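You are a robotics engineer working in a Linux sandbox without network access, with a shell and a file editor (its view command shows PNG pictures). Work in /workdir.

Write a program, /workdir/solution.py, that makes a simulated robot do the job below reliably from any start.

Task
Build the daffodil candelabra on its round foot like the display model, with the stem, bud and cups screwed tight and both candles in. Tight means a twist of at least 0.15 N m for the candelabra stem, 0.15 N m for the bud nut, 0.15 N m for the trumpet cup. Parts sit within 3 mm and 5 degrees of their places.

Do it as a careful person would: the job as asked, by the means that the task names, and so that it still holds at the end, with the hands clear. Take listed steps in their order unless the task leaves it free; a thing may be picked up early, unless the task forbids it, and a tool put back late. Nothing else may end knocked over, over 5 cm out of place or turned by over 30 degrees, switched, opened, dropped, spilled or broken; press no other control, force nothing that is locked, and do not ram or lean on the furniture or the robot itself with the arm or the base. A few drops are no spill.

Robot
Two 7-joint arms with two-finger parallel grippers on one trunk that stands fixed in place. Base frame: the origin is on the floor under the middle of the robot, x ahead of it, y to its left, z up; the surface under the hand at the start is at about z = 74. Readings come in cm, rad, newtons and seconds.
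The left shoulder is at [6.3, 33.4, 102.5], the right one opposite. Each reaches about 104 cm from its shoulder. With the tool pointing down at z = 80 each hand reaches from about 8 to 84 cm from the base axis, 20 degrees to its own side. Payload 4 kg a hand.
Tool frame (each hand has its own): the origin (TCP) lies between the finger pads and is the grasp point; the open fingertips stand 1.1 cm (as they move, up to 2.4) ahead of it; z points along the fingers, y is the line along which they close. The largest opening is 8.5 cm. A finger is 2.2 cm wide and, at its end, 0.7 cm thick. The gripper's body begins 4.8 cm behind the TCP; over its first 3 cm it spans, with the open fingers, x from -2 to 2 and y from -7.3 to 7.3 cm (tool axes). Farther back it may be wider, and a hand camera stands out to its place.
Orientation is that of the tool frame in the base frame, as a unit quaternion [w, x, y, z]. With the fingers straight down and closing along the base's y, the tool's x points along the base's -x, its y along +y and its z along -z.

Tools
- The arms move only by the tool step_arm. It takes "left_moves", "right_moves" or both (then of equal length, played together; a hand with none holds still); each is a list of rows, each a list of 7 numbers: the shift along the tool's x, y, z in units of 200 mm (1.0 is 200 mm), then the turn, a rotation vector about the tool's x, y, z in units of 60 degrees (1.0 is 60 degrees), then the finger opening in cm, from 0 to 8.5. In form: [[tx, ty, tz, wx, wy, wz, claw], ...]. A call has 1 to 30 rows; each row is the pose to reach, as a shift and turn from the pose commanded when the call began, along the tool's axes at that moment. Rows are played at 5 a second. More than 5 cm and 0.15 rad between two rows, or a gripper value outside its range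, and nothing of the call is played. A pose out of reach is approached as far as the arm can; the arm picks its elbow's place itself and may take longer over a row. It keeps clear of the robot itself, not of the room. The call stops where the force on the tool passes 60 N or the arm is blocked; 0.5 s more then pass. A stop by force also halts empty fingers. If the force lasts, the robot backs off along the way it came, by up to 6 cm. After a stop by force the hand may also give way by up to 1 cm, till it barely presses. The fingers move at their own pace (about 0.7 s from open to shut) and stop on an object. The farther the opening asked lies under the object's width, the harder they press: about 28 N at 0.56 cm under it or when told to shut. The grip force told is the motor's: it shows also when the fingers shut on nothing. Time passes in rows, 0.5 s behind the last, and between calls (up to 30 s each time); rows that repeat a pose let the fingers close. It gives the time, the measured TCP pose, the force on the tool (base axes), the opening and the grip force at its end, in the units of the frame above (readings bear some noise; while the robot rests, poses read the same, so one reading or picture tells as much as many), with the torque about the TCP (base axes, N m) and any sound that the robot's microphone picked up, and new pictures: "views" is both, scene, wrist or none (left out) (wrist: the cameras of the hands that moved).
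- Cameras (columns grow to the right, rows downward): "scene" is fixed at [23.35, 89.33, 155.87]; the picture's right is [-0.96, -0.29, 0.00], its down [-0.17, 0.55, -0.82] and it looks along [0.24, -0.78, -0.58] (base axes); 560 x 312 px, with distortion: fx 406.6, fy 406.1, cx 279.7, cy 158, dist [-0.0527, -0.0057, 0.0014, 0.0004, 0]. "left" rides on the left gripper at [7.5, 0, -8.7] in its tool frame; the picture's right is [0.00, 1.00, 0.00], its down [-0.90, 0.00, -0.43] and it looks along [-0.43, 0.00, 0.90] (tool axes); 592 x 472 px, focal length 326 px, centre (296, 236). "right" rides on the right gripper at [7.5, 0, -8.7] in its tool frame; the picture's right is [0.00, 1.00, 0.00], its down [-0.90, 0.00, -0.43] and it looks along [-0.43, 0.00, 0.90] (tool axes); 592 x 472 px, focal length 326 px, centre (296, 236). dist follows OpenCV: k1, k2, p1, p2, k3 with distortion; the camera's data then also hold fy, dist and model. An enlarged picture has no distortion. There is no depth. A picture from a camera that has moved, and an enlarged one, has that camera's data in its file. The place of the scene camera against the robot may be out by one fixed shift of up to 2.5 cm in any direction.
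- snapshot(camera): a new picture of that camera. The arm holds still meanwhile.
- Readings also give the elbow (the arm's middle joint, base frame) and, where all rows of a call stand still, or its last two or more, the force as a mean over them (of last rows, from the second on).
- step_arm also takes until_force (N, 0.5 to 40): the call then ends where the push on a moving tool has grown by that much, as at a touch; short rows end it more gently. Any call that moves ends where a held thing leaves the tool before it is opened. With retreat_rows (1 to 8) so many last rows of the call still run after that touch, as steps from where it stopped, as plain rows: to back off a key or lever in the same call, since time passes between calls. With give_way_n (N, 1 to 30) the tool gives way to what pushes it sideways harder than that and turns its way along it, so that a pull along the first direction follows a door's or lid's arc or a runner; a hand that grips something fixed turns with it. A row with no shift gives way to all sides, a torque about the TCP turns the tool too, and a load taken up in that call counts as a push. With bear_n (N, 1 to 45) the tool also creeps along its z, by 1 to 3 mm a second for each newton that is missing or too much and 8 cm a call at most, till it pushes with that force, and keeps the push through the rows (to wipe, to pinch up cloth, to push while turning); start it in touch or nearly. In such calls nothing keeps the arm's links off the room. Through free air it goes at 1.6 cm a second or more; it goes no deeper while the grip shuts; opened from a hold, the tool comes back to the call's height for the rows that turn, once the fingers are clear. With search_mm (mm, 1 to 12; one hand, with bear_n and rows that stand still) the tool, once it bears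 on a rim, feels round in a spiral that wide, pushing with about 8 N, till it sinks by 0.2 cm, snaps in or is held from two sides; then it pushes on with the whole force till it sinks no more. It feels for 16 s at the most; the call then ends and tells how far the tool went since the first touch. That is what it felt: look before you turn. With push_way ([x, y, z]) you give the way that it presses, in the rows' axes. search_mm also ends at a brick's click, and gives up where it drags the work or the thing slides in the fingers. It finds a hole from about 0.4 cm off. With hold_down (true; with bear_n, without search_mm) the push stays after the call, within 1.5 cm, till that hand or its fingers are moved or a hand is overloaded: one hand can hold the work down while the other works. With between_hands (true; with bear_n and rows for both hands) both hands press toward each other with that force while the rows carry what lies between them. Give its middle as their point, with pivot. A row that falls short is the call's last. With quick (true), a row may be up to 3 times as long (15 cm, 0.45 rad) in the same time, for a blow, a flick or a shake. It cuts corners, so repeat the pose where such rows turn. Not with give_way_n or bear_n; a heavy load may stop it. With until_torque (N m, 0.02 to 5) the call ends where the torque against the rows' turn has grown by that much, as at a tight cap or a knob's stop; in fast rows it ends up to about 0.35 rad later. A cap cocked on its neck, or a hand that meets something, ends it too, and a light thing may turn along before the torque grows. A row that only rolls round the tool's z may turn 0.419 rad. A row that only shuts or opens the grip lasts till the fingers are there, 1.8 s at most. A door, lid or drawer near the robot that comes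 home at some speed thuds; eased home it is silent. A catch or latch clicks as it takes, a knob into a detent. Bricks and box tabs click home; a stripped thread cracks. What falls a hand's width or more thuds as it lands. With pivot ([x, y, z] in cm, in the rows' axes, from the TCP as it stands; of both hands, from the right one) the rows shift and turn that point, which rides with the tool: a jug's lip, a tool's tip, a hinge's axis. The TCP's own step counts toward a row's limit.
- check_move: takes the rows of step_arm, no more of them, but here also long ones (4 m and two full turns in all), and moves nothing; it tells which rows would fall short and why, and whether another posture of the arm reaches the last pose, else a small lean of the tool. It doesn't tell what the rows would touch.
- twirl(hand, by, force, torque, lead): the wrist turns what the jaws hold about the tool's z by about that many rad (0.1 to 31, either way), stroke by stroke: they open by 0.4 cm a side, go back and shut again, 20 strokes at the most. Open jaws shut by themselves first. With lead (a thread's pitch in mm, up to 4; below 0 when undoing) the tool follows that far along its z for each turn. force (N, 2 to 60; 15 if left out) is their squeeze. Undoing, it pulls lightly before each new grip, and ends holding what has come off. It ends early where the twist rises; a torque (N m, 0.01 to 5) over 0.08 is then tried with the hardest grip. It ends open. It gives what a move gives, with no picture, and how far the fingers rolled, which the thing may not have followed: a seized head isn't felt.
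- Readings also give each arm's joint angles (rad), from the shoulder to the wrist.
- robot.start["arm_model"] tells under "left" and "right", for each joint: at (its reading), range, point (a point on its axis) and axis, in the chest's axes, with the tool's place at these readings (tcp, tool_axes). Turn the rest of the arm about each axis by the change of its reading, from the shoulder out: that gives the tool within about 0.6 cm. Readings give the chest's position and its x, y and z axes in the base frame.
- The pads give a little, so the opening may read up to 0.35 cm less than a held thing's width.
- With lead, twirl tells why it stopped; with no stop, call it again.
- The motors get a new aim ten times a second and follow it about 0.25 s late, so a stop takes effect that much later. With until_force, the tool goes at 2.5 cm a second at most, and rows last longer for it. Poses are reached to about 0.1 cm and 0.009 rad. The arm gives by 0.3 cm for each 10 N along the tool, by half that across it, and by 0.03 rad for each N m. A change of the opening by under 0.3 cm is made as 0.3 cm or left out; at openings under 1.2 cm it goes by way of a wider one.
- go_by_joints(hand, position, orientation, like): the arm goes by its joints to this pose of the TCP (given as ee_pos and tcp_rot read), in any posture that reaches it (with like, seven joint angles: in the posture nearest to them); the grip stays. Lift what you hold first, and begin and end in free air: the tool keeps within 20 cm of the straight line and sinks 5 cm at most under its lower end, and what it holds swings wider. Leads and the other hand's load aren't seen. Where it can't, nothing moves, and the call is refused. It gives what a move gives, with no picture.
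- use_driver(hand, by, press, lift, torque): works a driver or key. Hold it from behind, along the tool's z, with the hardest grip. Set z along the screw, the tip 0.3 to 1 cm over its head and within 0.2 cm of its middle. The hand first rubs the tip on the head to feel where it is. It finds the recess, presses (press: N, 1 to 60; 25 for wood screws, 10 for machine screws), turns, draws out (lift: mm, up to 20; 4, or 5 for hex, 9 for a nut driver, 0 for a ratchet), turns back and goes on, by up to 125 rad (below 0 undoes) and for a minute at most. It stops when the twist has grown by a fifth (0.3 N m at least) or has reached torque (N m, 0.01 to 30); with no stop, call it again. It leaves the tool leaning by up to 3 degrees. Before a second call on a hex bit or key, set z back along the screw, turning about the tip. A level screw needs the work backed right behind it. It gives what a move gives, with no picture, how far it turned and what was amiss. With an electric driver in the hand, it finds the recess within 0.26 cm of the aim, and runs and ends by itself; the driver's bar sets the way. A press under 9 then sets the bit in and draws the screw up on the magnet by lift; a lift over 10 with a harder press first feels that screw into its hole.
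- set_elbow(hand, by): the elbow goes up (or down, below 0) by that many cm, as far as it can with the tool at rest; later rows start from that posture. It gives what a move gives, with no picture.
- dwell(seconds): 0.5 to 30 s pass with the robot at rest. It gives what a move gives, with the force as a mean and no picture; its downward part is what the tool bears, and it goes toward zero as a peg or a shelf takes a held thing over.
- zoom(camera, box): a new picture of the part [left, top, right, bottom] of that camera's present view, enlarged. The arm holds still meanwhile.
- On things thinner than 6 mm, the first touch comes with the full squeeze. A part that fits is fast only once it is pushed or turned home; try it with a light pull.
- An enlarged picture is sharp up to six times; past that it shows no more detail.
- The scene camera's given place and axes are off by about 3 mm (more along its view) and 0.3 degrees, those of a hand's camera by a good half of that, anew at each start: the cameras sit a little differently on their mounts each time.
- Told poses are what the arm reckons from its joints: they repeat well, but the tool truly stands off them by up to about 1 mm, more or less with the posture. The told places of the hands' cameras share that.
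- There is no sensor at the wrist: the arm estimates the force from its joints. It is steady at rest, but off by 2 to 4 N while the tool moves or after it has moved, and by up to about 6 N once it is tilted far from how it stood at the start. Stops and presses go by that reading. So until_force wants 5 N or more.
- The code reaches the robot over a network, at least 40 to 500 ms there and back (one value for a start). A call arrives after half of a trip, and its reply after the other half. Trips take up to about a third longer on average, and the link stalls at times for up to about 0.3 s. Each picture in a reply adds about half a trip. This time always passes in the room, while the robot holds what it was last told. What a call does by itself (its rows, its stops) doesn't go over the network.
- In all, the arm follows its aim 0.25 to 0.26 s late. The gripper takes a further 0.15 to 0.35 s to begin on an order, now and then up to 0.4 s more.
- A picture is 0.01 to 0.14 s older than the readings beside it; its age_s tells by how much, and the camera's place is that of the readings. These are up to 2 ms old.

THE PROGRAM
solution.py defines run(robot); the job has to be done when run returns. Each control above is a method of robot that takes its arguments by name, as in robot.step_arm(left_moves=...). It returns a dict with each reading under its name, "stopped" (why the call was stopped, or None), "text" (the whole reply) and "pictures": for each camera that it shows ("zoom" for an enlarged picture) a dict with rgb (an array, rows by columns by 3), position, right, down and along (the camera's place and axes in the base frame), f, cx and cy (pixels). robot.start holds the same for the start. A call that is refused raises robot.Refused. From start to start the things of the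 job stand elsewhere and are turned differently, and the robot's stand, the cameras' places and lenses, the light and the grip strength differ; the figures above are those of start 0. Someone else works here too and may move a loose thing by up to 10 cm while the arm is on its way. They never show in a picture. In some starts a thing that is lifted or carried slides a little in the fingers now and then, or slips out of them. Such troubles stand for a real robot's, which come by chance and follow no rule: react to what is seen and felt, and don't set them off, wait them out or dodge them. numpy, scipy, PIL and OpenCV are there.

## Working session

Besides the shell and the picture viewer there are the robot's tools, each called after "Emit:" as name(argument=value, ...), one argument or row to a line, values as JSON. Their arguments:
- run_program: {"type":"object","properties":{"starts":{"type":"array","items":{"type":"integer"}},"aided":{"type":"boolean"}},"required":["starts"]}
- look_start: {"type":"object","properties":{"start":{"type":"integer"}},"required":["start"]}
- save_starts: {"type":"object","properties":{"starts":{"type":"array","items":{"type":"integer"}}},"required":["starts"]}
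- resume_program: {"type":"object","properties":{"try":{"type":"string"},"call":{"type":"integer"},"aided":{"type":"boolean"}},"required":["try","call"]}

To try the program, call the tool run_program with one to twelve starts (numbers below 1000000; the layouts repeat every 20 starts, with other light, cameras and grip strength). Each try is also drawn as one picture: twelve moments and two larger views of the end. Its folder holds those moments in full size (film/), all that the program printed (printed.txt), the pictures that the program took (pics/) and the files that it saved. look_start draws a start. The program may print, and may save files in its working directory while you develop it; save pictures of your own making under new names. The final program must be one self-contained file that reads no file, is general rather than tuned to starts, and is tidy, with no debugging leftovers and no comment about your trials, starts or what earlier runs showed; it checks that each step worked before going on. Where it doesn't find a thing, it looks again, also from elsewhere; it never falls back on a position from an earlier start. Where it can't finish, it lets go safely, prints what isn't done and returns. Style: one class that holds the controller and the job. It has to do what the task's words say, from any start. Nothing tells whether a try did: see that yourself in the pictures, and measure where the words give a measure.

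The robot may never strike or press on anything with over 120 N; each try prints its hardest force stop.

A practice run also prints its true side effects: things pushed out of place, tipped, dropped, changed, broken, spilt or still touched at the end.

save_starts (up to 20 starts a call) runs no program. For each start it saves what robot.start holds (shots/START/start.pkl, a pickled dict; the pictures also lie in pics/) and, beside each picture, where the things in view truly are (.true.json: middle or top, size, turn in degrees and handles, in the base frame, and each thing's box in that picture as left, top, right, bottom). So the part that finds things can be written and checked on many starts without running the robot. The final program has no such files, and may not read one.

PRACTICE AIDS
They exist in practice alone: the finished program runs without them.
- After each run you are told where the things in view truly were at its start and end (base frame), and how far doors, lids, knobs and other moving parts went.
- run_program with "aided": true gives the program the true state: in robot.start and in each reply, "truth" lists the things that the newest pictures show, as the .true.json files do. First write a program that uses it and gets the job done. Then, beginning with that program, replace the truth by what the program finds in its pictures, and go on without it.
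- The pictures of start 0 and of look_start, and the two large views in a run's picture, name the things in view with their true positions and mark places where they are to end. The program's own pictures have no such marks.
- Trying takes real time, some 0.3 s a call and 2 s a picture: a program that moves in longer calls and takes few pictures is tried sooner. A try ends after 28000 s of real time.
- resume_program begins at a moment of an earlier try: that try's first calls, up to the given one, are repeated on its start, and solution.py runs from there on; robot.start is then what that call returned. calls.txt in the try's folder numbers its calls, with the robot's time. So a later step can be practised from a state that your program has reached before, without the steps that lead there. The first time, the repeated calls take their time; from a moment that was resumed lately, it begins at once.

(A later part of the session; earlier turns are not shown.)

```bash
cd /workdir; cat src/50_control.py
```

```text
# ---------------------------------------------------------------- the robot and the job

# The hand camera in the tool frame: columns are the picture's right, its down and the view.
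CAMERA = pose((7.54, 0.03, -8.74), turn([0, -0.4457, 0]) @ turn(np.pi / 2 * UP))
SURVEY = (("right", 47, -32, -90), ("left", 48, 8, 0), ("left", 47, 10, 90), ("left", 47, 32, 90),
          ("right", 47, -10, -90))
SECOND_SURVEY = (("right", 46, -40, -45), ("right", 48, -8, 0), ("right", 38, -18, -130), ("left", 38, 18, 130),
                 ("left", 46, 42, 45))
SURVEY_HEIGHT = TABLE + 39
WORK_AREA = ((16, -62, TABLE), (92, 66, TABLE))
GOOD_FIT = 0.5
GOOD_MERIT = 0.85
HOLD_OPENING = 5.0
LOST_TOUCH = "left the tool"  # told of a load, but also of a fingertip that lifts off the foot
TIGHT = 0.15
FIRM = 0.27
ARM_LEAD = np.radians(2.0)  # screwing turns the arm back against the leaves by a few degrees
ATTEMPTS = 14


def rows_to(tool, poses, opening):
    """The rows for step_arm that lead from where the tool is through the poses."""
    rows, last = [], np.zeros(3)
    for goal in poses:
        step = inverse(tool) @ goal
        rotvec = rotvec_of(step[:3, :3])
        if rotvec @ last < 0 and np.linalg.norm(last) > 2:
            rotvec -= 2 * np.pi * unit(rotvec)
        last = rotvec
        rows.append([*map(float, step[:3, 3] / 20), *map(float, rotvec * 3 / np.pi), float(opening)])
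    return rows


def ball(centre, radius):
    return centre + radius * np.vstack([np.eye(3), -np.eye(3)])


def distance(a, b):
    return float(np.linalg.norm(a[:3, 3] - b[:3, 3]))


class CandelabraBuilder:
    """A step that goes wrong raises RuntimeError; the job then backs off, looks again and goes on from there."""

    def __init__(self, robot):
        self.robot = robot
        self.state = robot.start
        self.chains = {hand: arm_chain(robot.start, hand) for hand in HANDS}
        self.claw = {hand: WIDE_OPEN for hand in HANDS}
        self.load = {hand: None for hand in HANDS}
        self.mount = {}
        self.tint = {}
        self.reading_error = {hand: pose() for hand in HANDS}
        self.active = "left"
        self.poses = {}
        self.built = ["foot"]
        self.mislaid = set()
        self.shunned = []
        self.turned = {}
        self.table_area = None
        self.direction = None

    # ------------------------------------------------------------ moving

    def call(self, control, **arguments):
        try:
            reply = getattr(self.robot, control)(**arguments)
        except self.robot.Refused as refusal:
            raise RuntimeError(f"{control} was refused: {refusal}") from refusal
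        if "left_ee_pos" in reply:
            self.state = reply
        return reply

    def reading(self, hand):
        w, x, y, z = self.state[hand + "_tcp_rot"]
        return pose(self.state[hand + "_ee_pos"], Rotation.from_quat([x, y, z, w]).as_matrix())

    def tool(self, hand):
        """The tool's pose: its reading, set right by the finer one that came with the last picture."""
        return self.reading(hand) @ self.reading_error[hand]

    def opening(self, hand):
        return self.state[hand + "_gripper_width"]

    def step(self, hand, rows, **options):
        """Play rows and watch the load. Gives the reason if they ended early without harm."""
        stopped = self.call("step_arm", **{hand + "_moves": rows}, **options)["stopped"] or ""
        load = self.load[hand]
        if load:
            self.poses[load.name] = self.tool(hand) @ load.frame
            if LOST_TOUCH in stopped or self.opening(hand) < 0.5 * load.width - 0.2:
                self.load[hand] = None
                self.poses[load.name][2, 3] = TABLE
                self.mislaid.add(load.name)
                raise RuntimeError("it slipped out of the fingers")
        if stopped and not options and LOST_TOUCH not in stopped:
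            raise RuntimeError(f"the {hand} arm was stopped")
        return stopped

    def play(self, hand, poses, **options):
        for first in range(0, len(poses), 30):
            some = poses[first:first + 30]
            stopped = self.step(hand, rows_to(self.tool(hand), some, self.claw[hand]), **options)
            if stopped:
                return stopped
            miss = inverse(self.tool(hand)) @ some[-1]
            if np.linalg.norm(miss[:3, 3]) > 1.0 or np.linalg.norm(rotvec_of(miss[:3, :3])) > 0.06:
                self.shunned.append(poses[-1])
                raise RuntimeError(f"the {hand} arm fell short")
        return ""

    @staticmethod
    def carry_on(move):
        """Take a move up again where a lost touch ends it. True if the stop that it asked for came."""
        for _ in range(10):
            stopped = move()
            if LOST_TOUCH not in stopped:
                return bool(stopped)
        raise RuntimeError("a hand keeps catching on something")

    def line(self, hand, goal, stride=3.0, **options):
        return self.carry_on(lambda: self.play(hand, between(self.tool(hand), goal, stride), **options))

    def roll(self, hand, angle, pace=0.4, sink=0.0, **options):
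        """Turn the tool about its own axis while it sinks along it."""
        goal = self.tool(hand) @ upright((0, 0, sink), angle)

        def rest_of_the_way():
            rest = inverse(self.tool(hand)) @ goal
            whole = np.array([0, 0, rest[2, 3] / 20, 0, 0, bearing(rest[:3, 0]) * 3 / np.pi])
            shares = np.linspace(0, 1, int(abs(bearing(rest[:3, 0])) / pace) + 2)[1:]
            return self.step(hand, [[*map(float, share * whole), self.claw[hand]] for share in shares], **options)

        return self.carry_on(rest_of_the_way)

    def settle(self, hand, goal):
        """Take out what the last move fell short by."""
        for _ in range(2):
            error = inverse(self.tool(hand)) @ goal
            if np.linalg.norm(error[:3, 3]) > 0.04 or np.linalg.norm(rotvec_of(error[:3, :3])) > 0.005:
                self.line(hand, goal)

    def feel_way(self, hand, goal, stride, force):
        """Go straight to a pose, but end at a touch. A stop that the next try gets past was no touch."""
        for _ in range(4):
            before = self.tool(hand)
            touched = self.line(hand, goal, stride, until_force=force)
            if not touched or distance(self.tool(hand), goal) < 0.3 or distance(self.tool(hand), before) < 0.15:
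                return

    def set_claw(self, hand, opening):
        self.claw[hand] = float(np.clip(opening, 0, WIDE_OPEN))
        self.carry_on(lambda: self.step(hand, [[0] * 6 + [self.claw[hand]]]))

    def back_off(self, hand, length=5.0):
        self.line(hand, self.tool(hand) @ pose((0, 0, -length)), 1.5)

    def obstacles(self, without=(), hand=None):
        """Points on all that is known to be there; with a hand given, on the other hand too."""
        clouds = [place(frame, shape_named(name).cloud) for name, frame in self.poses.items()
                  if name not in without and name not in self.mislaid and not self.holder_of(name)]
        if hand:
            clouds.append(place(self.tool(OTHER[hand]), hand_points(self.opening(OTHER[hand]))))
        return np.vstack(clouds + [np.zeros((1, 3))])

    def holder_of(self, name):
        return next((hand for hand, load in self.load.items() if load and load.name == name), None)

    def bulk(self, hand, opening):
        """The hand's boxes at an opening, or as it is with one more round its load."""
        load = self.load[hand]
        if load is None:
            return hand_boxes(opening)
        cloud = place(load.frame, shape_named(load.name).cloud)
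        return np.vstack([hand_boxes(load.width), [*cloud.min(0), *cloud.max(0), 0]])

    def within_reach(self, hand, tool):
        wrist = to_wrist(self.chains[hand], tool)
        spread = np.linalg.norm(wrist[:2])
        excess = spread - np.sqrt(max(ARM_REACH ** 2 - wrist[2] ** 2, 1))
        return shifted(tool, -max(excess, 0) * np.r_[wrist[:2], 0] / spread)

    def route(self, hand, goal):
        """Poses from here to the goal: straight if there is room, else over what is in the way."""
        chain, ends = self.chains[hand], []
        joints = elbow_up_joints(chain, goal)
        rolls = (chain.side * self.state[hand + "_joint angles"][6],
                 wrist_roll(chain, goal) if joints is None else chain.side * joints[6])
        for tool, roll in zip((self.tool(hand), goal), rolls):
            yaw, lean = yaw_and_lean(tool)
            about = bearing(to_wrist(chain, tool)) + np.pi - roll
            ends.append(np.r_[tool[:3, 3], about + wrap(yaw - about), lean])
        boxes, points = self.bulk(hand, self.claw[hand]), self.obstacles(hand=hand)
        stride = 3.0 if self.load[hand] else 4.2
        end_gaps = [clearance(tool, boxes, points) for tool in (self.tool(hand), goal)]
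        best = (-np.inf, None)
        for rise in (None, 0, 3, 6, 10, 14, 19, 25, 32):
            corners = list(ends)
            if rise is not None:
                corners[1:1] = [np.r_[end[:2], max(ends[0][2], ends[1][2]) + rise, end[3:]] for end in ends]
            stations = [corners[0]]
            for a, b in zip(corners[:-1], corners[1:]):
                angle = abs(b[3] - a[3]) + np.linalg.norm(b[4:] - a[4:])
                count = int(np.ceil(max(np.linalg.norm(b[:3] - a[:3]) / stride, angle / 0.135)))
                stations += list(np.linspace(a, b, count + 1)[1:])
            poses = [self.within_reach(hand, tool_pose(s[:3], s[3], s[4:])) for s in stations]
            halves = [pose((a[:3, 3] + b[:3, 3]) / 2, b[:3, :3]) for a, b in zip(poses, poses[1:])]
            spare = np.inf
            for tool in poses[1:] + halves:
                wanted = min([2.0] + [gap + 0.3 * np.linalg.norm(tool[:2, 3] - end[:2]) - 0.2
                                      for gap, end in zip(end_gaps, ends)])
                spare = min(spare, clearance(tool, boxes, points) - wanted)
                if spare <= best[0]:
                    break
            if spare > best[0]:
                best = (spare, [self.tool(hand), *poses[1:-1], goal])
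            if spare >= 0:
                break
        return [step for a, b in zip(best[1], best[1][1:]) for step in between(a, b, 4.8)]

    def can_follow(self, hand, poses):
        some = poses[::-(len(poses) // 30 + 1)][::-1]
        rows = rows_to(self.tool(hand), some, self.claw[hand])
        return "fall short" not in self.call("check_move", **{hand + "_moves": rows})["text"]

    def travel(self, hand, goal, opening=WIDE_OPEN):
        """Go to a pose round what is in the way. An empty hand arrives with the given opening."""
        self.claw[hand] = min(self.claw[hand], opening)
        poses = self.route(hand, goal)
        if not self.can_follow(hand, poses):
            self.unwind(hand)
            poses = self.route(hand, goal)
            if not self.can_follow(hand, poses):
                self.shunned.append(goal)
                raise RuntimeError(f"the {hand} arm has no way there")
        if self.play(hand, poses):
            raise RuntimeError(f"the {hand} hand caught on something")
        if not self.load[hand] and self.claw[hand] < opening:
            self.set_claw(hand, opening)

    def unwind(self, hand):
        """Rise above everything and take up the usual posture."""
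        home = shifted(self.home(hand), 12 * UP)
        rise = max(home[2, 3] - self.tool(hand)[2, 3], 0)
        poses = [self.within_reach(hand, tool) for tool in
                 between(self.tool(hand), shifted(self.tool(hand), rise * UP), 3.0)]
        self.step(hand, rows_to(self.tool(hand), poses, self.claw[hand]))
        if self.tool(hand)[2, 3] > home[2, 3] - 6:
            x, y, z, w = map(float, Rotation.from_matrix(home[:3, :3]).as_quat())
            self.call("go_by_joints", hand=hand, position=home[:3, 3].tolist(), orientation=[w, x, y, z],
                      like=elbow_up_joints(self.chains[hand], home).tolist())

    @staticmethod
    def home(hand):
        return tool_pose((32, SIDE[hand] * 42, TABLE + 30), np.pi + SIDE[hand] * 0.5)

    def park(self, hand):
        if distance(self.tool(hand), self.home(hand)) > 2:
            self.travel(hand, self.home(hand))

    def use(self, hand):
        """Give one hand the table."""
        self.park(OTHER[hand])
        self.active = hand

    def effort(self, hand, tool):
        """How awkward a pose is for the arm: infinite if it is too far off, high if it went wrong before."""
        chain = self.chains[hand]
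        wrist, roll = to_wrist(chain, tool), abs(wrist_roll(chain, tool))
        stretch = np.linalg.norm(wrist)
        if stretch > ARM_REACH or abs(wrist[1] + chain.points[1][1]) > 70:
            return np.inf
        mishaps = sum(distance(tool, bad) < 7 and np.linalg.norm(tool[:3, :3] - bad[:3, :3]) < 0.4
                      for bad in self.shunned)
        return (max(0, stretch - 64) / 8 + max(0, 38 - stretch) / 6 + 0.15 * roll + 1.5 * max(0, roll - 2.0)
                + max(0, -chain.side * tool[1, 3]) / 25 + 2 * mishaps)

    def reaches(self, hand, *tools):
        return all(elbow_up_joints(self.chains[hand], tool) is not None for tool in tools)

    # ------------------------------------------------------------ looking

    def picture(self, hand, points=None):
        """A view by a hand's camera; enlarged to take in the points if there are any."""
        if points is None:
            picture = self.call("snapshot", camera=hand)["pictures"][hand]
        else:
            lens = self.robot.start["pictures"][hand]
            size = np.array(lens["rgb"].shape[1::-1])
            local = place(inverse(self.tool(hand) @ self.mount.get(hand, CAMERA)), np.reshape(points, (-1, 3)))
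            pixels = np.clip(lens["f"] * local[:, :2] / np.maximum(local[:, 2:], 1) + (lens["cx"], lens["cy"]), 0, size)
            half = size * np.clip(0.52 * np.max(np.ptp(pixels, axis=0) / size), 1 / 12, 0.498)
            middle = np.clip((pixels.min(0) + pixels.max(0)) / 2, half, size - half)
            box = np.r_[middle - half, middle + half].tolist()
            picture = self.call("zoom", camera=hand, box=box)["pictures"]["zoom"]
        axes = turn(rotvec_of(np.c_[picture["right"], picture["down"], picture["along"]]))
        tool = pose(picture["position"], axes) @ inverse(CAMERA)
        self.reading_error[hand] = inverse(self.reading(hand)) @ tool
        cover = [(hand_mesh(self.opening(each)), self.tool(each)) for each in HANDS
                 if each == hand or distance(self.tool(each), tool) < 25]
        if self.load[hand]:
            cover.append((shape_named(self.load[hand].name).mesh, tool @ self.load[hand].frame))
        return view_of(picture["rgb"], picture["f"], (picture["cx"], picture["cy"]),
                       tool @ self.mount.get(hand, CAMERA), cover, self.tint.get(hand, (0, 0)))

    def calibrate(self, hand):
        """Find how the camera truly sits, from where it sees the finger pads."""
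        views = [self.picture(hand, ball(place(self.tool(hand), (0, side * 4.8, -0.8)), 2.6)) for side in (1, -1)]
        for view in views:
            view.frame, view.cover = CAMERA, []
        pads, support = fit(views, mesh_of(pad_skins()), pose(), [0.3] * 3 + [0.003] * 3, reach=0.5)
        if support > GOOD_FIT:
            self.mount[hand] = inverse(pads) @ CAMERA

    def survey(self, stations):
        """Views of the whole table from high above."""
        taken = []
        for hand, x, y, yaw in stations:
            if abs(self.tool(OTHER[hand])[1, 3] - y) < 30:
                self.park(OTHER[hand])
            self.travel(hand, tool_pose((x, y, SURVEY_HEIGHT), np.radians(yaw)))
            if hand not in self.mount and not self.load[hand]:
                self.calibrate(hand)
            view = self.picture(hand)
            if hand not in self.tint:
                table = grid_of((34, -40, TABLE), (66, 45, TABLE), 1.0)
                columns, rows = project(view, table[uncovered(view, table, [])]).astype(int).T
                view.tint = self.tint[hand] = np.median(view.chroma[rows, columns], axis=0)
            taken.append(view)
        return taken

    def viewpoints(self, hand, centre, yaw, heights, aside):
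        """Two tool poses, side by side, from which the camera sees a point."""
        boxes, points = self.bulk(hand, WIDE_OPEN), self.obstacles(hand=hand)
        options = [(abs(extra) * 0.5 + abs(ahead - 5.5) * 0.06 + height * 0.1 + lean * 3, yaw + extra, ahead, height, lean)
                   for extra in np.radians(np.arange(-180, 180, 20)) for ahead in (2.0, 5.5, 9.0)
                   for height in heights for lean in (0, 0.3, 0.6)]
        best = (np.inf, None)
        for cost, angle, ahead, height, lean in sorted(options):
            if cost >= best[0]:
                break
            axes = tool_pose((0, 0, 0), angle, -lean * level(angle + np.pi / 2))[:3, :3]
            tools = [pose(centre - axes @ (CAMERA[:3, 3] + (-ahead, side, height)), axes) for side in (aside, -aside)]
            cost += max(self.effort(hand, tool) for tool in tools)
            if (cost < best[0] and all(clearance(tool, boxes, points) > 1.8 for tool in tools)
                    and self.reaches(hand, *tools)):
                best = (cost, tools)
        if best[1] is None:
            raise RuntimeError("there is no place to look from")
        return sorted(best[1], key=lambda tool: distance(tool, self.tool(hand)))

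    def look(self, hand, centre, radius, yaw=None, overview=False):
        """Views of a ball round a point from two places: close by, or higher up if the ball is large."""
        self.use(hand)
        yaw = yaw_and_lean(self.tool(hand))[0] if yaw is None else yaw
        heights, aside = ((17, 20, 24, 29, 36), 6.5) if radius < 13 else ((34, 40, 46), 8.0)
        views = []
        for tool in self.viewpoints(hand, centre, yaw, heights, aside):
            self.travel(hand, tool)
            views += [self.picture(hand, ball(centre, radius))] + ([self.picture(hand)] if overview else [])
        return views

    def shape(self, name):
        """A thing's shape; the foot's takes in what is built on it, and may have been turned a little."""
        if name != "foot" or len(self.built) == 1:
            return shape_named(name)
        skins = [place(self.poses[part], skin) - self.poses["foot"][:3, 3]
                 for part in self.group(name) for skin in SKINS[kind_of(part)]]
        return shape_of(skins, MIXED, 1.5, np.pi / 2, (0, 0))

    def group(self, name):
        """The parts that are matched as one with a thing. The leaves can turn against the arm."""
        return [part for part in self.built if part != "collar" or "arm" not in self.built] if name == "foot" else [name]

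    def middle(self, name):
        return place(self.poses[name], shape_named(name).middle)

    def cover(self, name, low=True):
        """Meshes with poses of the other things that may hide a thing; low ones only if asked for."""
        return [(shape_named(other).mesh, frame) for other, frame in self.poses.items()
                if other not in self.group(name) and other not in self.mislaid and not self.holder_of(other)
                and (low or "board" not in other and other != "candle block")]

    def on_ground(self, spots):
        """The spots, raised where they lie over a board."""
        spots = spots.copy()
        for name, frame in self.poses.items():
            if "board" in name:
                spots[np.all(np.abs(place(inverse(frame), spots)[:, :2]) < BOARD_SIZE[:2], axis=1), 2] += BOARD_SIZE[2]
        return spots

    def best_fit(self, views, name, guesses, reach=0.4):
        """The pose that suits the views best, of those that the guesses lead to, and its support."""
        shape, loose = self.shape(name), name in STEPS
        spread = [0.4, 0.4, 0.3, 0.12, 0.12, 0.15] if loose else [0.5, 0.5, 0.15, 0.002, 0.002, 0.08]
        cover = [(mesh, frame) for mesh, frame in self.cover(name) if distance(frame, guesses[0]) < 30]
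        return max((fit(views, shape.mesh, guess, spread, shape.middle, cover, reach=reach) for guess in guesses),
                   key=lambda result: result[1])

    def spot(self, views, name, low, high):
        """Search wide views for a thing between two corners of the table. Gives its pose, or None."""
        shape, step = self.shape(name), 0.4 if name in STEPS else 0.8
        spots = grid_of(low, high, step)
        if name in STEPS:
            spreads = [np.linalg.norm(spots[:, :2] - chain.points[1][:2], axis=1) for chain in self.chains.values()]
            spots = self.on_ground(spots[np.min(spreads, axis=0) < ARM_REACH + 6])
        best = (GOOD_MERIT, None)
        for rest in rests_of(shape, step):
            found = search(views, shape, spots, [rest], step, self.cover(name, low=name not in STEPS))
            for score, guess in distinct(found, shape, 4):
                if score + 0.9 > best[0]:
                    frame, support = self.best_fit(views, name, [guess], 2 * step)
                    points = place(frame, shape.cloud[::len(shape.cloud) // 40])
                    in_sight = sum(uncovered(view, points, self.cover(name)).mean() for view in views)
                    merit = score + support * min(1, in_sight / 0.6)
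                    if merit > best[0]:
                        best = (merit, frame)
            if best[0] > GOOD_MERIT + 0.3:
                break
        return best[1]

    def match(self, views, name):
        """A thing's pose in close views, if it is about where it was: at rest, or else turned any way."""
        shape, middle = self.shape(name), self.middle(name)
        frame, support = self.best_fit(views, name, [self.poses[name]])
        rests = rests_of(shape, 0.25 if name in STEPS else 0.5)
        spots = grid_of(np.r_[middle[:2] - 2, TABLE], np.r_[middle[:2] + 2, TABLE], 0.2)
        trials = [(self.on_ground(spots) if name in STEPS else spots, rests, 0.25)]
        if name in STEPS:
            trials.append((grid_of(middle - (2, 2, 1.2), middle + 2, 0.4), [(0, all_attitudes(shape, 0.45))], 0.45))
        for spots, rests, step in trials:
            found = search(views, shape, spots, rests, step, self.cover(name, low=False))
            guesses = [frame] + [guess for _, guess in distinct(found, shape, 4)]
            frame, support = self.best_fit(views, name, guesses, 2 * step)
            if support > GOOD_FIT + 0.08:
                break
        return frame if support > GOOD_FIT else None

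    def set_pose(self, name, frame):
        """Note where a thing is; what is built moves with the foot."""
        self.mislaid.discard(name)
        if name != "foot" or name not in self.poses:
            self.poses[name] = frame
            return
        change = upright(frame[:3, 3], bearing(frame[:3, 0])) @ inverse(self.poses["foot"])
        carried = [part for part in STEPS if part in self.built or self.near_seat(part)]
        self.poses.update({part: change @ self.poses[part] for part in carried}, foot=pose(frame[:3, 3]))

    def follow_leaves(self, views):
        guesses = [self.poses["collar"] @ upright((0, 0, 0), yaw) for yaw in (0, 0.08)]
        frame, support = self.best_fit(views, "collar", guesses)
        if support > GOOD_FIT:
            self.poses["collar"] = upright(self.poses["collar"][:3, 3], bearing(frame[:3, 0]))

    def find(self, name, stance):
        """Measure where a thing is, and search ever wider for it if it has gone. Gives the close views.

        stance() tells the hand to look with, the point and radius to look at, and the hand's best yaw."""
        with_arm = name == "foot" and "arm" in self.built
        for scope in ("there", "near", "table", "table again")[name in self.mislaid:]:
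            if scope == "near":
                centre = np.r_[self.middle(name)[:2], TABLE]
                hand = self.active if self.load[self.active] or abs(centre[1]) < 12 else HANDS[int(centre[1] < 0)]
                frame = self.spot(self.look(hand, centre + 2 * UP, 19), name, centre - (17, 17, 0), centre + (17, 17, 0))
            elif scope != "there":
                frame = self.spot(self.survey(SURVEY if scope == "table" else SECOND_SURVEY), name, *WORK_AREA)
            else:
                frame = self.poses[name]
            for _ in range(3):
                if frame is None:
                    break
                self.set_pose(name, frame)
                hand, centre, radius, yaw = stance()
                views = self.look(hand, centre, radius, yaw, overview=with_arm)
                frame, before = self.match(views, name), self.middle(name)
                if frame is not None and np.linalg.norm(place(frame, shape_named(name).middle) - before) < 1.2:
                    self.set_pose(name, frame)
                    if with_arm:
                        self.follow_leaves(views)
                    return views
                if frame is None:
                    self.shunned.append(self.tool(hand))
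        self.mislaid.add(name)
        raise LookupError(f"the {name} is nowhere to be seen")
```

```bash
cd /workdir; head -c 29000 src/60_job.py
```

```text
    def take_stock(self):
        """Find the furniture of the job and all its parts, large things first."""
        names = ["riser", "board 1", "board 2", "candle block", "foot", "arm", "stem", "collar",
                 "petals 1", "petals 2", "candle 1", "candle 2", "cup 1", "cup 2", "bud"]
        views = []
        for stations in (SURVEY, SECOND_SURVEY):
            if any(name not in self.poses for name in names):
                views += self.survey(stations)
            for name in names:
                frame = None if name in self.poses else self.spot(views, name, *WORK_AREA)
                if frame is not None:
                    self.poses.update(dict.fromkeys((name, "model") if name == "riser" else (name,), frame))
        for name in ("foot", *STEPS):
            if name not in self.poses:
                self.poses[name] = pose((45, 0, TABLE))
                self.mislaid.add(name)
        for slab, kind, yaw in product(("board 1", "board 2"), BOARDS, (0, np.pi)):
            if slab in self.poses and kind not in self.poses:
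                frame = self.poses[slab] @ upright((0, 0, 0), yaw)
                parts = np.array([self.poses[name][:2, 3] for name in BOARDS[kind]])
                posts = place(frame, [(*post, 0) for post in BOARDS[kind].values()])[:, :2]
                if all(np.linalg.norm(parts - post, axis=1).min() < 2.5 for post in posts):
                    self.poses[kind] = frame
                    del self.poses[slab]
        self.table_area = cv2.convexHull(self.obstacles(["model"])[:-1, :2].astype(np.float32))

    def stud_point(self, views, name):
        """A part's seat, from the edges of its base near there."""
        step = STEPS[name]
        cover = [(shape_named(other).mesh, self.poses[other]) for other in {*self.built, name} - {step.base}
                 if not self.holder_of(other)]
        frame, _ = fit(views, shape_named(step.base).mesh, self.poses[step.base], [0.15] * 3 + [0.004] * 3,
                       step.at + step.tip / 2 * UP, cover, near=3.5)
        return place(frame, step.at)

    def measure_load(self, hand, *also):
        """See how the part really sits in the fingers. Gives the view, which takes in the given points too."""
        load = self.load[hand]
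        shape = shape_named(load.name)
        view = self.picture(hand, np.vstack([place(self.poses[load.name], shape.cloud[::5]),
                                             *[ball(point, 1.6) for point in also]]))
        bare, tool = copy(view), self.tool(hand)
        bare.cover = view.cover[:-1]
        slides = [(0, 0, 0)], list(product((-0.5, 0, 0.5), (0, 0.7), (-0.3, -0.15, 0, 0.15, 0.3)))
        for trials in slides:
            guesses = [tool @ pose((x, 0, z), turn([0, angle, 0])) @ load.frame for x, z, angle in trials]
            frame, support = max((fit([bare], shape.mesh, guess, [0.25, 0.04, 0.25, 0.02, 0.1, 0.05], load.point,
                                      reach=0.4, axes=tool[:3, :3]) for guess in guesses),
                                 key=lambda result: result[1])
            if support > GOOD_FIT + 0.08:
                break
        if support > GOOD_FIT - 0.1:
            load.frame = inverse(tool) @ frame
            self.poses[load.name] = frame
        return view

    # ------------------------------------------------------------ planning

    def seat(self, name):
        """Where a part is to end. Leaves and petals line up with the arm, as on the model."""
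        step = STEPS[name]
        yaw = bearing(self.poses["collar" if name == "arm" else step.base][:3, 0])
        return upright(place(self.poses[step.base], step.at),
                       {"collar": self.direction, "arm": yaw + ARM_LEAD}.get(name, yaw))

    def seats(self, name):
        """A part's seat, turned in all the ways that are as good."""
        period = np.pi / 9 if GRIPS[kind_of(name)][0].yaws is None else shape_named(name).period
        return [self.seat(name) @ upright((0, 0, 0), yaw) for yaw in np.arange(0, 2 * np.pi - 0.01, period)]

    def free_spots(self, name):
        """A few clear spots on the table, near a part and easy to reach."""
        points, middle = self.obstacles([name])[::2, :2], self.middle(name)
        size = np.linalg.norm(shape_named(name).cloud[:, :2], axis=1).max()
        rated = []
        for spot in grid_of((30, -44, TABLE), (62, 44, TABLE), 2.0):
            room = np.linalg.norm(points - spot[:2], axis=1).min() - size
            if room > 1.5 and cv2.pointPolygonTest(self.table_area, tuple(map(float, spot[:2])), True) > size + 1:
                rated.append((np.linalg.norm(spot - middle) / 8 + abs(spot[0] - 46) / 10 - min(room, 7), spot))
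        spots = []
        for _, spot in sorted(rated, key=lambda item: item[0]):
            if all(np.linalg.norm(spot - other) > 7 for other in spots):
                spots.append(spot)
        return spots[:5]

    def resting_places(self, name, tilt):
        """Poses on the table for a part at a tilt; if it lies, then with its top toward the robot."""
        frame, cloud = self.poses[name], shape_named(name).cloud
        axes = turn(unit(swing(frame[:3, 2], UP)) * (tilt_of(frame) - tilt)) @ frame[:3, :3]
        yaws = np.radians([140, 180, 220]) - bearing(axes[:, 2]) if tilt else np.radians(np.arange(0, 360, 30))
        return [pose(spot - np.min(cloud @ axes[2]) * UP, turn(yaw * UP) @ axes)
                for spot, yaw in product(self.free_spots(name), yaws)]

    def grips(self, name):
        """Ways to grip a part from above: cost, the tool's pose in the part's frame, and the grip."""
        frame, options = self.poses[name], []
        leans = np.radians([0, 12, 24, 35, 45, 55, 65, 78, 90])
        for grip in GRIPS[kind_of(name)][:None if tilt_of(frame) > 0.6 else 1]:
            yaws = np.radians(grip.yaws) if grip.yaws else bearing(frame[2, :2]) + np.radians(np.arange(0, 360, 15))
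            for yaw, skew, lean in product(yaws, np.radians(grip.skews), np.r_[leans, -leans[1:]]):
                axes = turn([0, grip.slope, 0]) @ turn((yaw + skew) * UP) @ FINGERS_DOWN @ turn([0, lean, 0])
                rise = frame[2, :3] @ axes
                if rise[2] > -0.45 or abs(rise[1]) > 0.45:
                    continue
                cost = grip.cost + 2 * abs(skew) + 3 * abs(lean) + 3 * (1 + rise[2]) + 3 * abs(rise[1])
                for extra, bite, aside in ((0, grip.bite, 0), (0.4, 0.6, 0.3), (0.8, 0.45, 0.45)):
                    offset = (aside * np.sign(rise[0]) * (abs(rise[0]) > 0.1), 0, bite - fingertip(grip.width))
                    options.append((cost + extra, pose(grip.point + axes @ offset, axes), grip))
        return sorted(options, key=lambda option: option[0])

    def plan_pick(self, name, seats):
        """How a hand can take a part so that it can bring it to one of the seats; None if neither can."""
        frame, points = self.poses[name], self.obstacles([name])
        own, best = place(frame, shape_named(name).cloud), (np.inf, None)
        for cost, in_part, grip in self.grips(name):
            if cost >= best[0]:
                break
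            tool = frame @ in_part
            if cost + min(self.effort(hand, tool) for hand in HANDS) >= best[0]:
                continue
            for play in (1.8, 1.0):
                boxes = hand_boxes(grip.width + play)
                gap = min(clearance(tool @ pose((0, 0, -back)), boxes, points) + 0.1 * back for back in (0, 2, 4.5))
                if gap > 0.5:
                    break
            gap = min(gap, clearance(tool, hand_boxes(grip.width), points))
            if gap < 0.12 or clearance(tool, boxes[BEHIND_FINGERS], own) < 0.3:
                continue
            for hand in HANDS:
                total = cost + self.effort(hand, tool) + 2 * max(0, 0.8 - gap)
                if total < best[0] and self.reaches(hand, tool, tool @ pose((0, 0, -4.5)), shifted(tool, 3.5 * UP)):
                    total += self.plan_put(hand, inverse(in_part), grip.width, seats, points, best[0] - total)[0]
                    if total < best[0]:
                        best = (total, SimpleNamespace(hand=hand, tool=tool, grip=grip, opening=grip.width + play,
                                                       seats=seats))
        return best[1]

    def plan_put(self, hand, in_hand, width, seats, points, limit=np.inf):
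        """The cost and the seat, of those given, that best suits a part which sits so in a hand."""
        boxes, best = hand_boxes(width + 1.2), (limit, None)
        tools = [seat @ inverse(in_hand) for seat in seats]
        costs = [max(self.effort(hand, tool), self.effort(hand, shifted(tool, 5.5 * UP))) for tool in tools]
        for k in np.argsort(costs):
            if costs[k] >= best[0]:
                break
            gap = min(clearance(tools[k] @ pose((0, 0, -back)), boxes, points) for back in (0, 4.5))
            cost = costs[k] + 0.7 * max(0, 2.0 - gap)
            if gap > 0.15 and cost < best[0] and self.reaches(hand, tools[k], shifted(tools[k], 5.5 * UP)):
                best = (cost, seats[k])
        return best if best[1] is not None else (np.inf, None)

    def plan_fetch(self, name):
        """How to take a part: for its seat if that can be, else to set it down better on the table.

        The bud and the cups go onto their short threads only from an upright stand."""
        tilt = tilt_of(self.poses[name])
        if tilt < 0.35 or kind_of(name) not in ("bud", "cup"):
            plan = self.plan_pick(name, self.seats(name))
            if plan:
                plan.for_seat = True
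                return plan
        for rest in sorted({rest for rest, _ in shape_named(name).rests if rest < 100}):
            if rest or kind_of(name) in ("bud", "cup", "collar", "petals"):
                plan = self.plan_pick(name, self.resting_places(name, np.radians(rest)))
                if plan:
                    plan.for_seat = False
                    return plan
        return None

    def holds(self, hand):
        """Poses in which a hand can press both fingertips on the foot's slope, cheapest first."""
        boxes, points, options = hand_boxes(HOLD_OPENING), self.obstacles(["foot"]), []
        for angle, lean in product(np.radians(np.arange(-10, 161, 10)) * SIDE[hand], np.radians([38, 44, 50, 56, 62])):
            outward = level(angle)
            axes = tool_pose((0, 0, 0), angle, lean * level(angle + np.pi / 2))[:3, :3]
            touch = self.poses["foot"][:3, 3] + 3.5 * outward + 0.9 * UP
            tool = pose(touch - axes @ (-1.1, 0, fingertip(HOLD_OPENING)), axes)
            ready = shifted(tool, 4 * outward + 4 * UP)
            cost = max(self.effort(hand, tool), self.effort(hand, ready)) + max(0, abs(angle) - 1.9)
            gap = clearance(tool, boxes[BEHIND_FINGERS], points) if cost < np.inf else 0
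            for way in (shifted(tool, 0.8 * UP), shifted(tool, 2 * outward + 2.5 * UP), ready):
                if gap > 0.5:
                    gap = min(gap, clearance(way, boxes, points))
            if gap > 0.5:
                options.append((cost + 1.5 * max(0, 2 - gap), tool, ready))
        return sorted(options, key=lambda option: option[0])

    def plan_screwing(self, name):
        """The cost and the plan for one hand to turn a part while the other holds the foot down."""
        grip, best = GRIPS[kind_of(name)][0], (np.inf, None)
        point = place(self.poses[name], grip.point) + (fingertip(grip.width) - grip.bite) * UP
        boxes, points = hand_boxes(grip.width + 1.6), self.obstacles([name])
        rolls = np.radians(np.arange(-140, 141, 10))
        for hand in HANDS:
            facing = bearing(point - self.chains[hand].points[1]) + np.pi
            tools = [tool_pose(point, facing - roll) for roll in rolls]
            free = [clearance(tool, boxes, points) > 0.3 for tool in tools]
            if not self.reaches(hand, tool_pose(point + 4.5 * UP, facing)):
                continue
            for cost, hold, ready in self.holds(OTHER[hand]):
                if cost + 0.8 >= best[0]:
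                    break
                if not self.reaches(OTHER[hand], hold, ready):
                    continue
                holder = place(hold, hand_points(HOLD_OPENING))
                holder = holder[holder[:, 2] > point[2] - 5]
                holder, run = np.vstack([holder, holder + UP]), 0
                for last, tool in enumerate(tools):
                    run = run + 1 if free[last] and clearance(tool, boxes, holder) > 1.4 else 0
                    if run > 4:
                        first = last + 1 - min(run, 16)
                        sweep = rolls[last] - rolls[first]
                        total = cost + 2 / sweep + max(self.effort(hand, tools[k]) for k in (first, last))
                        if total < best[0]:
                            best = (total, SimpleNamespace(hand=hand, start=tools[first], sweep=sweep,
                                                           hold=hold, ready=ready))
        return best

    def plan_direction(self, foot):
        """The direction of the arm that leaves the hands most room to screw, with the foot there; or None."""
        best = (np.inf, None)
        for direction in np.radians(np.arange(0, 180, 15)):
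            trial, cost = copy(self), 0
            trial.poses, trial.direction = {**self.poses, "foot": foot}, direction
            for name, step in STEPS.items():
                trial.poses[name] = trial.seat(name)
                if step.turns and cost < best[0]:
                    cost += trial.plan_screwing(name)[0]
            if cost < best[0]:
                best = (cost, direction)
        return best[1]

    # ------------------------------------------------------------ handling parts

    def close_look(self, name, hand, yaw=None):
        """The stance from which to measure a loose thing."""
        return hand, self.middle(name), min(shape_named(name).size + 1.6, 9), yaw

    def stance_to_fetch(self, name):
        plan = self.plan_fetch(name)
        if plan is None:
            return self.close_look(name, HANDS[int(self.middle(name)[1] < 0)])
        return self.close_look(name, plan.hand, yaw_and_lean(plan.tool)[0])

    def pick(self, name, plan):
        hand, grip = plan.hand, plan.grip
        self.use(hand)
        self.travel(hand, plan.tool @ pose((0, 0, -4.5)), plan.opening)
        view = self.picture(hand, place(self.poses[name], shape_named(name).cloud[::5]) + ball(0, 0.8)[:, None])
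        frame, support = self.best_fit([view], name, [self.poses[name]])
        moved = np.linalg.norm(place(frame, grip.point) - place(self.poses[name], grip.point))
        if support < GOOD_FIT - 0.12 or moved > 0.6:
            self.shunned.append(plan.tool)
            raise RuntimeError("it is no longer where it was")
        self.feel_way(hand, plan.tool, 1.0, 10)
        if distance(self.tool(hand), plan.tool) < 0.5:
            self.set_claw(hand, 0)
        if abs(self.opening(hand) - grip.width) > 0.45:
            self.shunned.append(plan.tool)
            self.set_claw(hand, plan.opening)
            raise RuntimeError("the fingers missed it")
        in_hand = inverse(self.tool(hand)) @ self.poses[name]
        self.load[hand] = SimpleNamespace(name=name, width=grip.width, point=grip.point,
                                          frame=shifted(in_hand, place(in_hand, grip.point) * (0, -1, 0)))
        self.line(hand, shifted(self.tool(hand), 3.5 * UP), 0.8)

    def choose_seat(self, hand, seats):
        load = self.load[hand]
        seat = self.plan_put(hand, load.frame, load.width, seats, self.obstacles())[1]
        if seat is None:
            raise RuntimeError("the hand can't bring it to its place")
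        return seat

    def release(self, hand, frame):
        load, self.load[hand] = self.load[hand], None
        self.poses[load.name] = frame
        self.set_claw(hand, load.width + 1.2)
        self.back_off(hand)

    def set_down(self, hand, seats):
        """Put the load on the table in one of the poses."""
        load, seat = self.load[hand], self.choose_seat(hand, seats)
        self.travel(hand, shifted(seat, 2.0 * UP) @ inverse(load.frame))
        self.measure_load(hand)
        self.settle(hand, shifted(seat, 0.9 * UP) @ inverse(load.frame))
        self.feel_way(hand, shifted(seat, -0.2 * UP) @ inverse(load.frame), 0.12, 6)
        self.release(hand, seat)

    def insert(self, hand):
        """Bring the load over its stud or cup, feel it in and let go."""
        load = self.load[hand]
        name, step = load.name, STEPS[load.name]
        views = self.find("foot", lambda: (hand, self.seat(name)[:3, 3] + step.tip / 2 * UP, 7, yaw_and_lean(
            self.choose_seat(hand, self.seats(name)) @ inverse(load.frame))[0]))
        seat = self.choose_seat(hand, self.seats(name))

        def over_seat(height):
            return shifted(seat, height * UP) @ inverse(load.frame)

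        def entered():
            return self.poses[name][2, 3] - seat[2, 3] < max(step.tip - 0.3, step.drop + 0.3)

        self.travel(hand, over_seat(step.tip + 3.2))
        views.append(self.measure_load(hand, seat[:3, 3] + step.tip * UP))
        if self.best_fit(views[-1:], "foot", [self.poses["foot"]], 0.2)[1] < GOOD_FIT - 0.2:
            self.shunned.append(self.tool(hand))
            raise RuntimeError("the candelabra is no longer where it was")
        seat = pose(self.stud_point(views, name), seat[:3, :3])
        self.line(hand, over_seat(step.tip + 0.4), 0.8)
        self.measure_load(hand)
        self.settle(hand, over_seat(step.tip + 0.35))
        self.feel_way(hand, over_seat(step.drop - 0.12), 0.12, 6)
        if not entered():
            self.step(hand, [[0] * 7] * 3, bear_n=8, search_mm=4, push_way=(-self.tool(hand)[2, :3]).tolist())
        if not entered():
            raise RuntimeError("it didn't go on")
        self.turned[name] = 0.0
        self.release(hand, shifted(seat, step.drop * UP))

    def near_seat(self, name):
        step = STEPS[name]
        off = self.poses[name][:3, 3] - place(self.poses[step.base], step.at)
        return (step.base in self.built and name not in self.mislaid and not self.holder_of(name)
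                and np.linalg.norm(off[:2]) < 0.6 and abs(off[2]) < step.tip + 0.5 and tilt_of(self.poses[name]) < 0.14)

    def bring(self, name):
        """Get a part onto its seat, or at least into a pose from which that can be done."""
        if not self.holder_of(name):
            self.find(name, lambda: self.stance_to_fetch(name))
            if STEPS[name].turns and self.near_seat(name):
                return
            plan = self.plan_fetch(name)
            if plan is None:
                raise RuntimeError("there is no way to grip it")
            self.pick(name, plan)
            if not plan.for_seat:
                self.set_down(plan.hand, plan.seats)
                return
        self.insert(self.holder_of(name))

    def height_on_seat(self, name):
        """How high over its seat a part is seen to sit; None unless it sits straight and in line."""
        if not self.near_seat(name):
            return None
        shape, step = shape_named(name), STEPS[name]
        views = self.find("foot", lambda: (self.active, place(self.seat(name), shape.middle), 7, None))
        phases = (0, 1 / 3, 2 / 3) if step.turns and shape.period else (0,)
        self.poses[name], support = self.best_fit(
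            views, name, [self.poses[name] @ upright((0, 0, 0), phase * shape.period) for phase in phases])
        frame = self.poses[name]
        off = frame[:3, 3] - self.stud_point(views, name)
        lined_up = kind_of(name) in ("arm", "petals")
        skew = wrap(bearing(frame[:3, 0]) - bearing(self.seat(name)[:3, 0]), shape.period) if lined_up else 0
        if support < GOOD_FIT - 0.05 or np.linalg.norm(off[:2]) > 0.25 or max(tilt_of(frame), abs(skew)) > 0.07:
            self.shunned.append(self.tool(self.active))
            return None
        self.poses[name] = upright(self.seat(name)[:3, 3] + (off[2] > 0.2) * off[2] * UP, bearing(frame[:3, 0]))
        return off[2]

    # ------------------------------------------------------------ screwing

    def hold_foot(self, hand, plan):
        self.travel(hand, plan.ready, HOLD_OPENING)
        self.line(hand, shifted(plan.hold, 0.7 * UP), 1.5)
        self.step(hand, [[0] * 6 + [HOLD_OPENING]] * 8, bear_n=25, hold_down=True,
                  push_way=(-self.tool(hand)[2, :3]).tolist())
        if distance(self.tool(hand), plan.hold) > 1.0 or self.state[hand + "_force"][2] < 12:
            self.shunned.append(plan.hold)
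            raise RuntimeError("the other hand didn't get hold of the foot")

    def centre_on(self, name, plan):
        """Look at the part between the open fingers from both ends of the stroke. Gives the pose to turn it from."""
        hand, grip, views = plan.hand, GRIPS[kind_of(name)][0], []
        for angle in (plan.sweep, -plan.sweep):
            self.roll(hand, angle)
            views.append(self.picture(hand, ball(place(self.poses[name], grip.point), 3.2)))
        frame, support = fit(views, shape_named(name).mesh, self.poses[name], [0.2, 0.2, 0.15, 0.01, 0.01, 0.1],
                             grip.point, reach=0.4)
        shift = place(frame, grip.point) - place(self.poses[name], grip.point)
        return shifted(plan.start, shift * (support > GOOD_FIT - 0.1))

    def stroke(self, hand, width, angle, lead, gently):
        """Grip, turn, let go and turn back. Gives the angle turned and the twist that was held at its end."""
        start = self.tool(hand)
        self.set_claw(hand, 0)
        if abs(self.opening(hand) - width) > 0.45:
            raise RuntimeError("it is not between the fingers")
        if not gently:
            self.roll(hand, angle, sink=lead * angle)
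        elif self.roll(hand, angle, 0.06, lead * angle, until_torque=0.2):
            self.roll(hand, 0.08, 0.06)
        angle, twist = bearing((inverse(start) @ self.tool(hand))[:3, 0]), self.state[hand + "_torque"][2]
        self.set_claw(hand, width + 0.9)
        twist -= self.state[hand + "_torque"][2]
        self.roll(hand, -angle)
        return angle, twist

    def screw(self, name):
        """Run a part down its thread and tighten it. True if it was felt to be tight.

        It is tight at a firm twist, or where weak fingers keep slipping on it at a twist that will do.
        Less will do for the stem, since the bud's twist goes through the stem's thread too."""
        plan, step, width = self.plan_screwing(name)[1], STEPS[name], GRIPS[kind_of(name)][0].width
        if plan is None:
            raise RuntimeError("there is no room to turn it and hold the foot")
        hand, holder, thread = plan.hand, OTHER[plan.hand], 2 * np.pi * step.turns
        self.use(hand)
        self.travel(hand, shifted(plan.start, 4.5 * UP), width + 1.6)
        self.feel_way(hand, plan.start, 1.0, 10)
        if distance(self.tool(hand), plan.start) > 0.6:
            raise RuntimeError("the fingers didn't get round it")
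        self.hold_foot(holder, plan)
        start, lead, first = self.centre_on(name, plan), step.drop / thread, self.turned.get(name, thread)
        self.settle(hand, start)
        turned, twists, tight = first, [], False
        while not tight and turned < max(thread, first) + 5 * np.pi and len(twists) < 40:
            gently = turned > thread - 1.6
            angle = min(plan.sweep, 1.7 if gently else thread - 1.0 - turned)
            angle, twist = self.stroke(hand, width, angle, lead * (turned < thread), gently)
            self.turned[name] = turned = turned + angle
            twists.append(twist)
            slipping = turned > thread + 4 and np.median(twists[-3:]) >= (0.1 if name == "stem" else TIGHT)
            tight = gently and twist >= FIRM or slipping and len(twists) > 2
            centred = shifted(start, -lead * (min(turned, thread) - min(first, thread)) * UP)
            if not tight and distance(self.tool(hand), centred) > 0.12:
                self.line(hand, centred)
        self.poses[name] = pose(self.seat(name)[:3, 3], self.poses[name][:3, :3])
        self.line(holder, shifted(self.tool(holder), 1.0 * UP), 1.0)
        self.line(holder, plan.ready, 1.5)
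        self.park(holder)
        self.back_off(hand)
        return tight

    # ------------------------------------------------------------ the job

    def prepare_foot(self):
        """Choose the way the arm will point; if the foot stands too cramped for any, move it first."""
        self.find("foot", lambda: self.close_look("foot", HANDS[int(self.middle("foot")[1] < 0)]))
        self.direction = self.plan_direction(self.poses["foot"])
        if self.direction is None:
            spot = next((spot for spot in self.free_spots("foot") if self.plan_direction(pose(spot)) is not None), None)
            seats = [upright(spot, yaw) for yaw in np.radians(np.arange(0, 360, 30))] if spot is not None else []
            plan = self.plan_pick("foot", seats)
            if plan is None:
                raise LookupError("there is no room to build")
            self.pick("foot", plan)
            self.set_down(plan.hand, seats)

    def install(self, name):
        """Work at a part till it is seen on its seat, and felt tight if it is screwed."""
        tight, trouble = not STEPS[name].turns, "it doesn't sit right"
        for _ in range(ATTEMPTS):
            try:
                if self.direction is None:
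                    self.prepare_foot()
                    continue
                height = self.height_on_seat(name)
                if height is not None and height < 0.2 and tight:
                    self.built.append(name)
                    return
                if height is not None and STEPS[name].turns:
                    tight = self.screw(name)
                else:
                    self.bring(name)
            except RuntimeError as mishap:
                trouble = str(mishap)
                print(f"{name}: {trouble}")
                self.draw_back()
        raise LookupError(f"{name}: {trouble}")

    def draw_back(self):
        """Get both hands out of touch; a load stays held."""
        for hand in HANDS:
            with suppress(RuntimeError):
                if self.load[hand]:
                    self.line(hand, shifted(self.tool(hand), 3.5 * UP), 0.8)
                elif self.tool(hand)[2, 3] < TABLE + 29:
                    self.set_claw(hand, max(self.claw[hand], self.opening(hand) + 1.2))
                    self.back_off(hand)

    def let_go(self):
        """Set down what is still held and take the hands away."""
        for hand in HANDS:
            if self.load[hand]:
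                name = self.load[hand].name
                with suppress(RuntimeError):
                    self.set_down(hand, self.resting_places(name, 0) + self.resting_places(name, np.pi / 2))
            with suppress(RuntimeError):
                if self.load[hand]:
                    self.feel_way(hand, shifted(self.tool(hand), (TABLE - self.tool(hand)[2, 3]) * UP), 0.5, 8)
                    self.release(hand, self.poses[self.load[hand].name])
                self.park(hand)

    def build(self):
        try:
            self.take_stock()
            for name in STEPS:
                self.install(name)
            for name in ("candle 1", "candle 2"):
                self.built.remove(name)
                self.install(name)
        except (RuntimeError, LookupError) as trouble:
            print(f"Stopped: {trouble}")
        self.let_go()
        missing = [name for name in STEPS if name not in self.built]
        print("Not done: " + ", ".join(missing) if missing else "The candelabra is built.")


def run(robot):
    CandelabraBuilder(robot).build()
```

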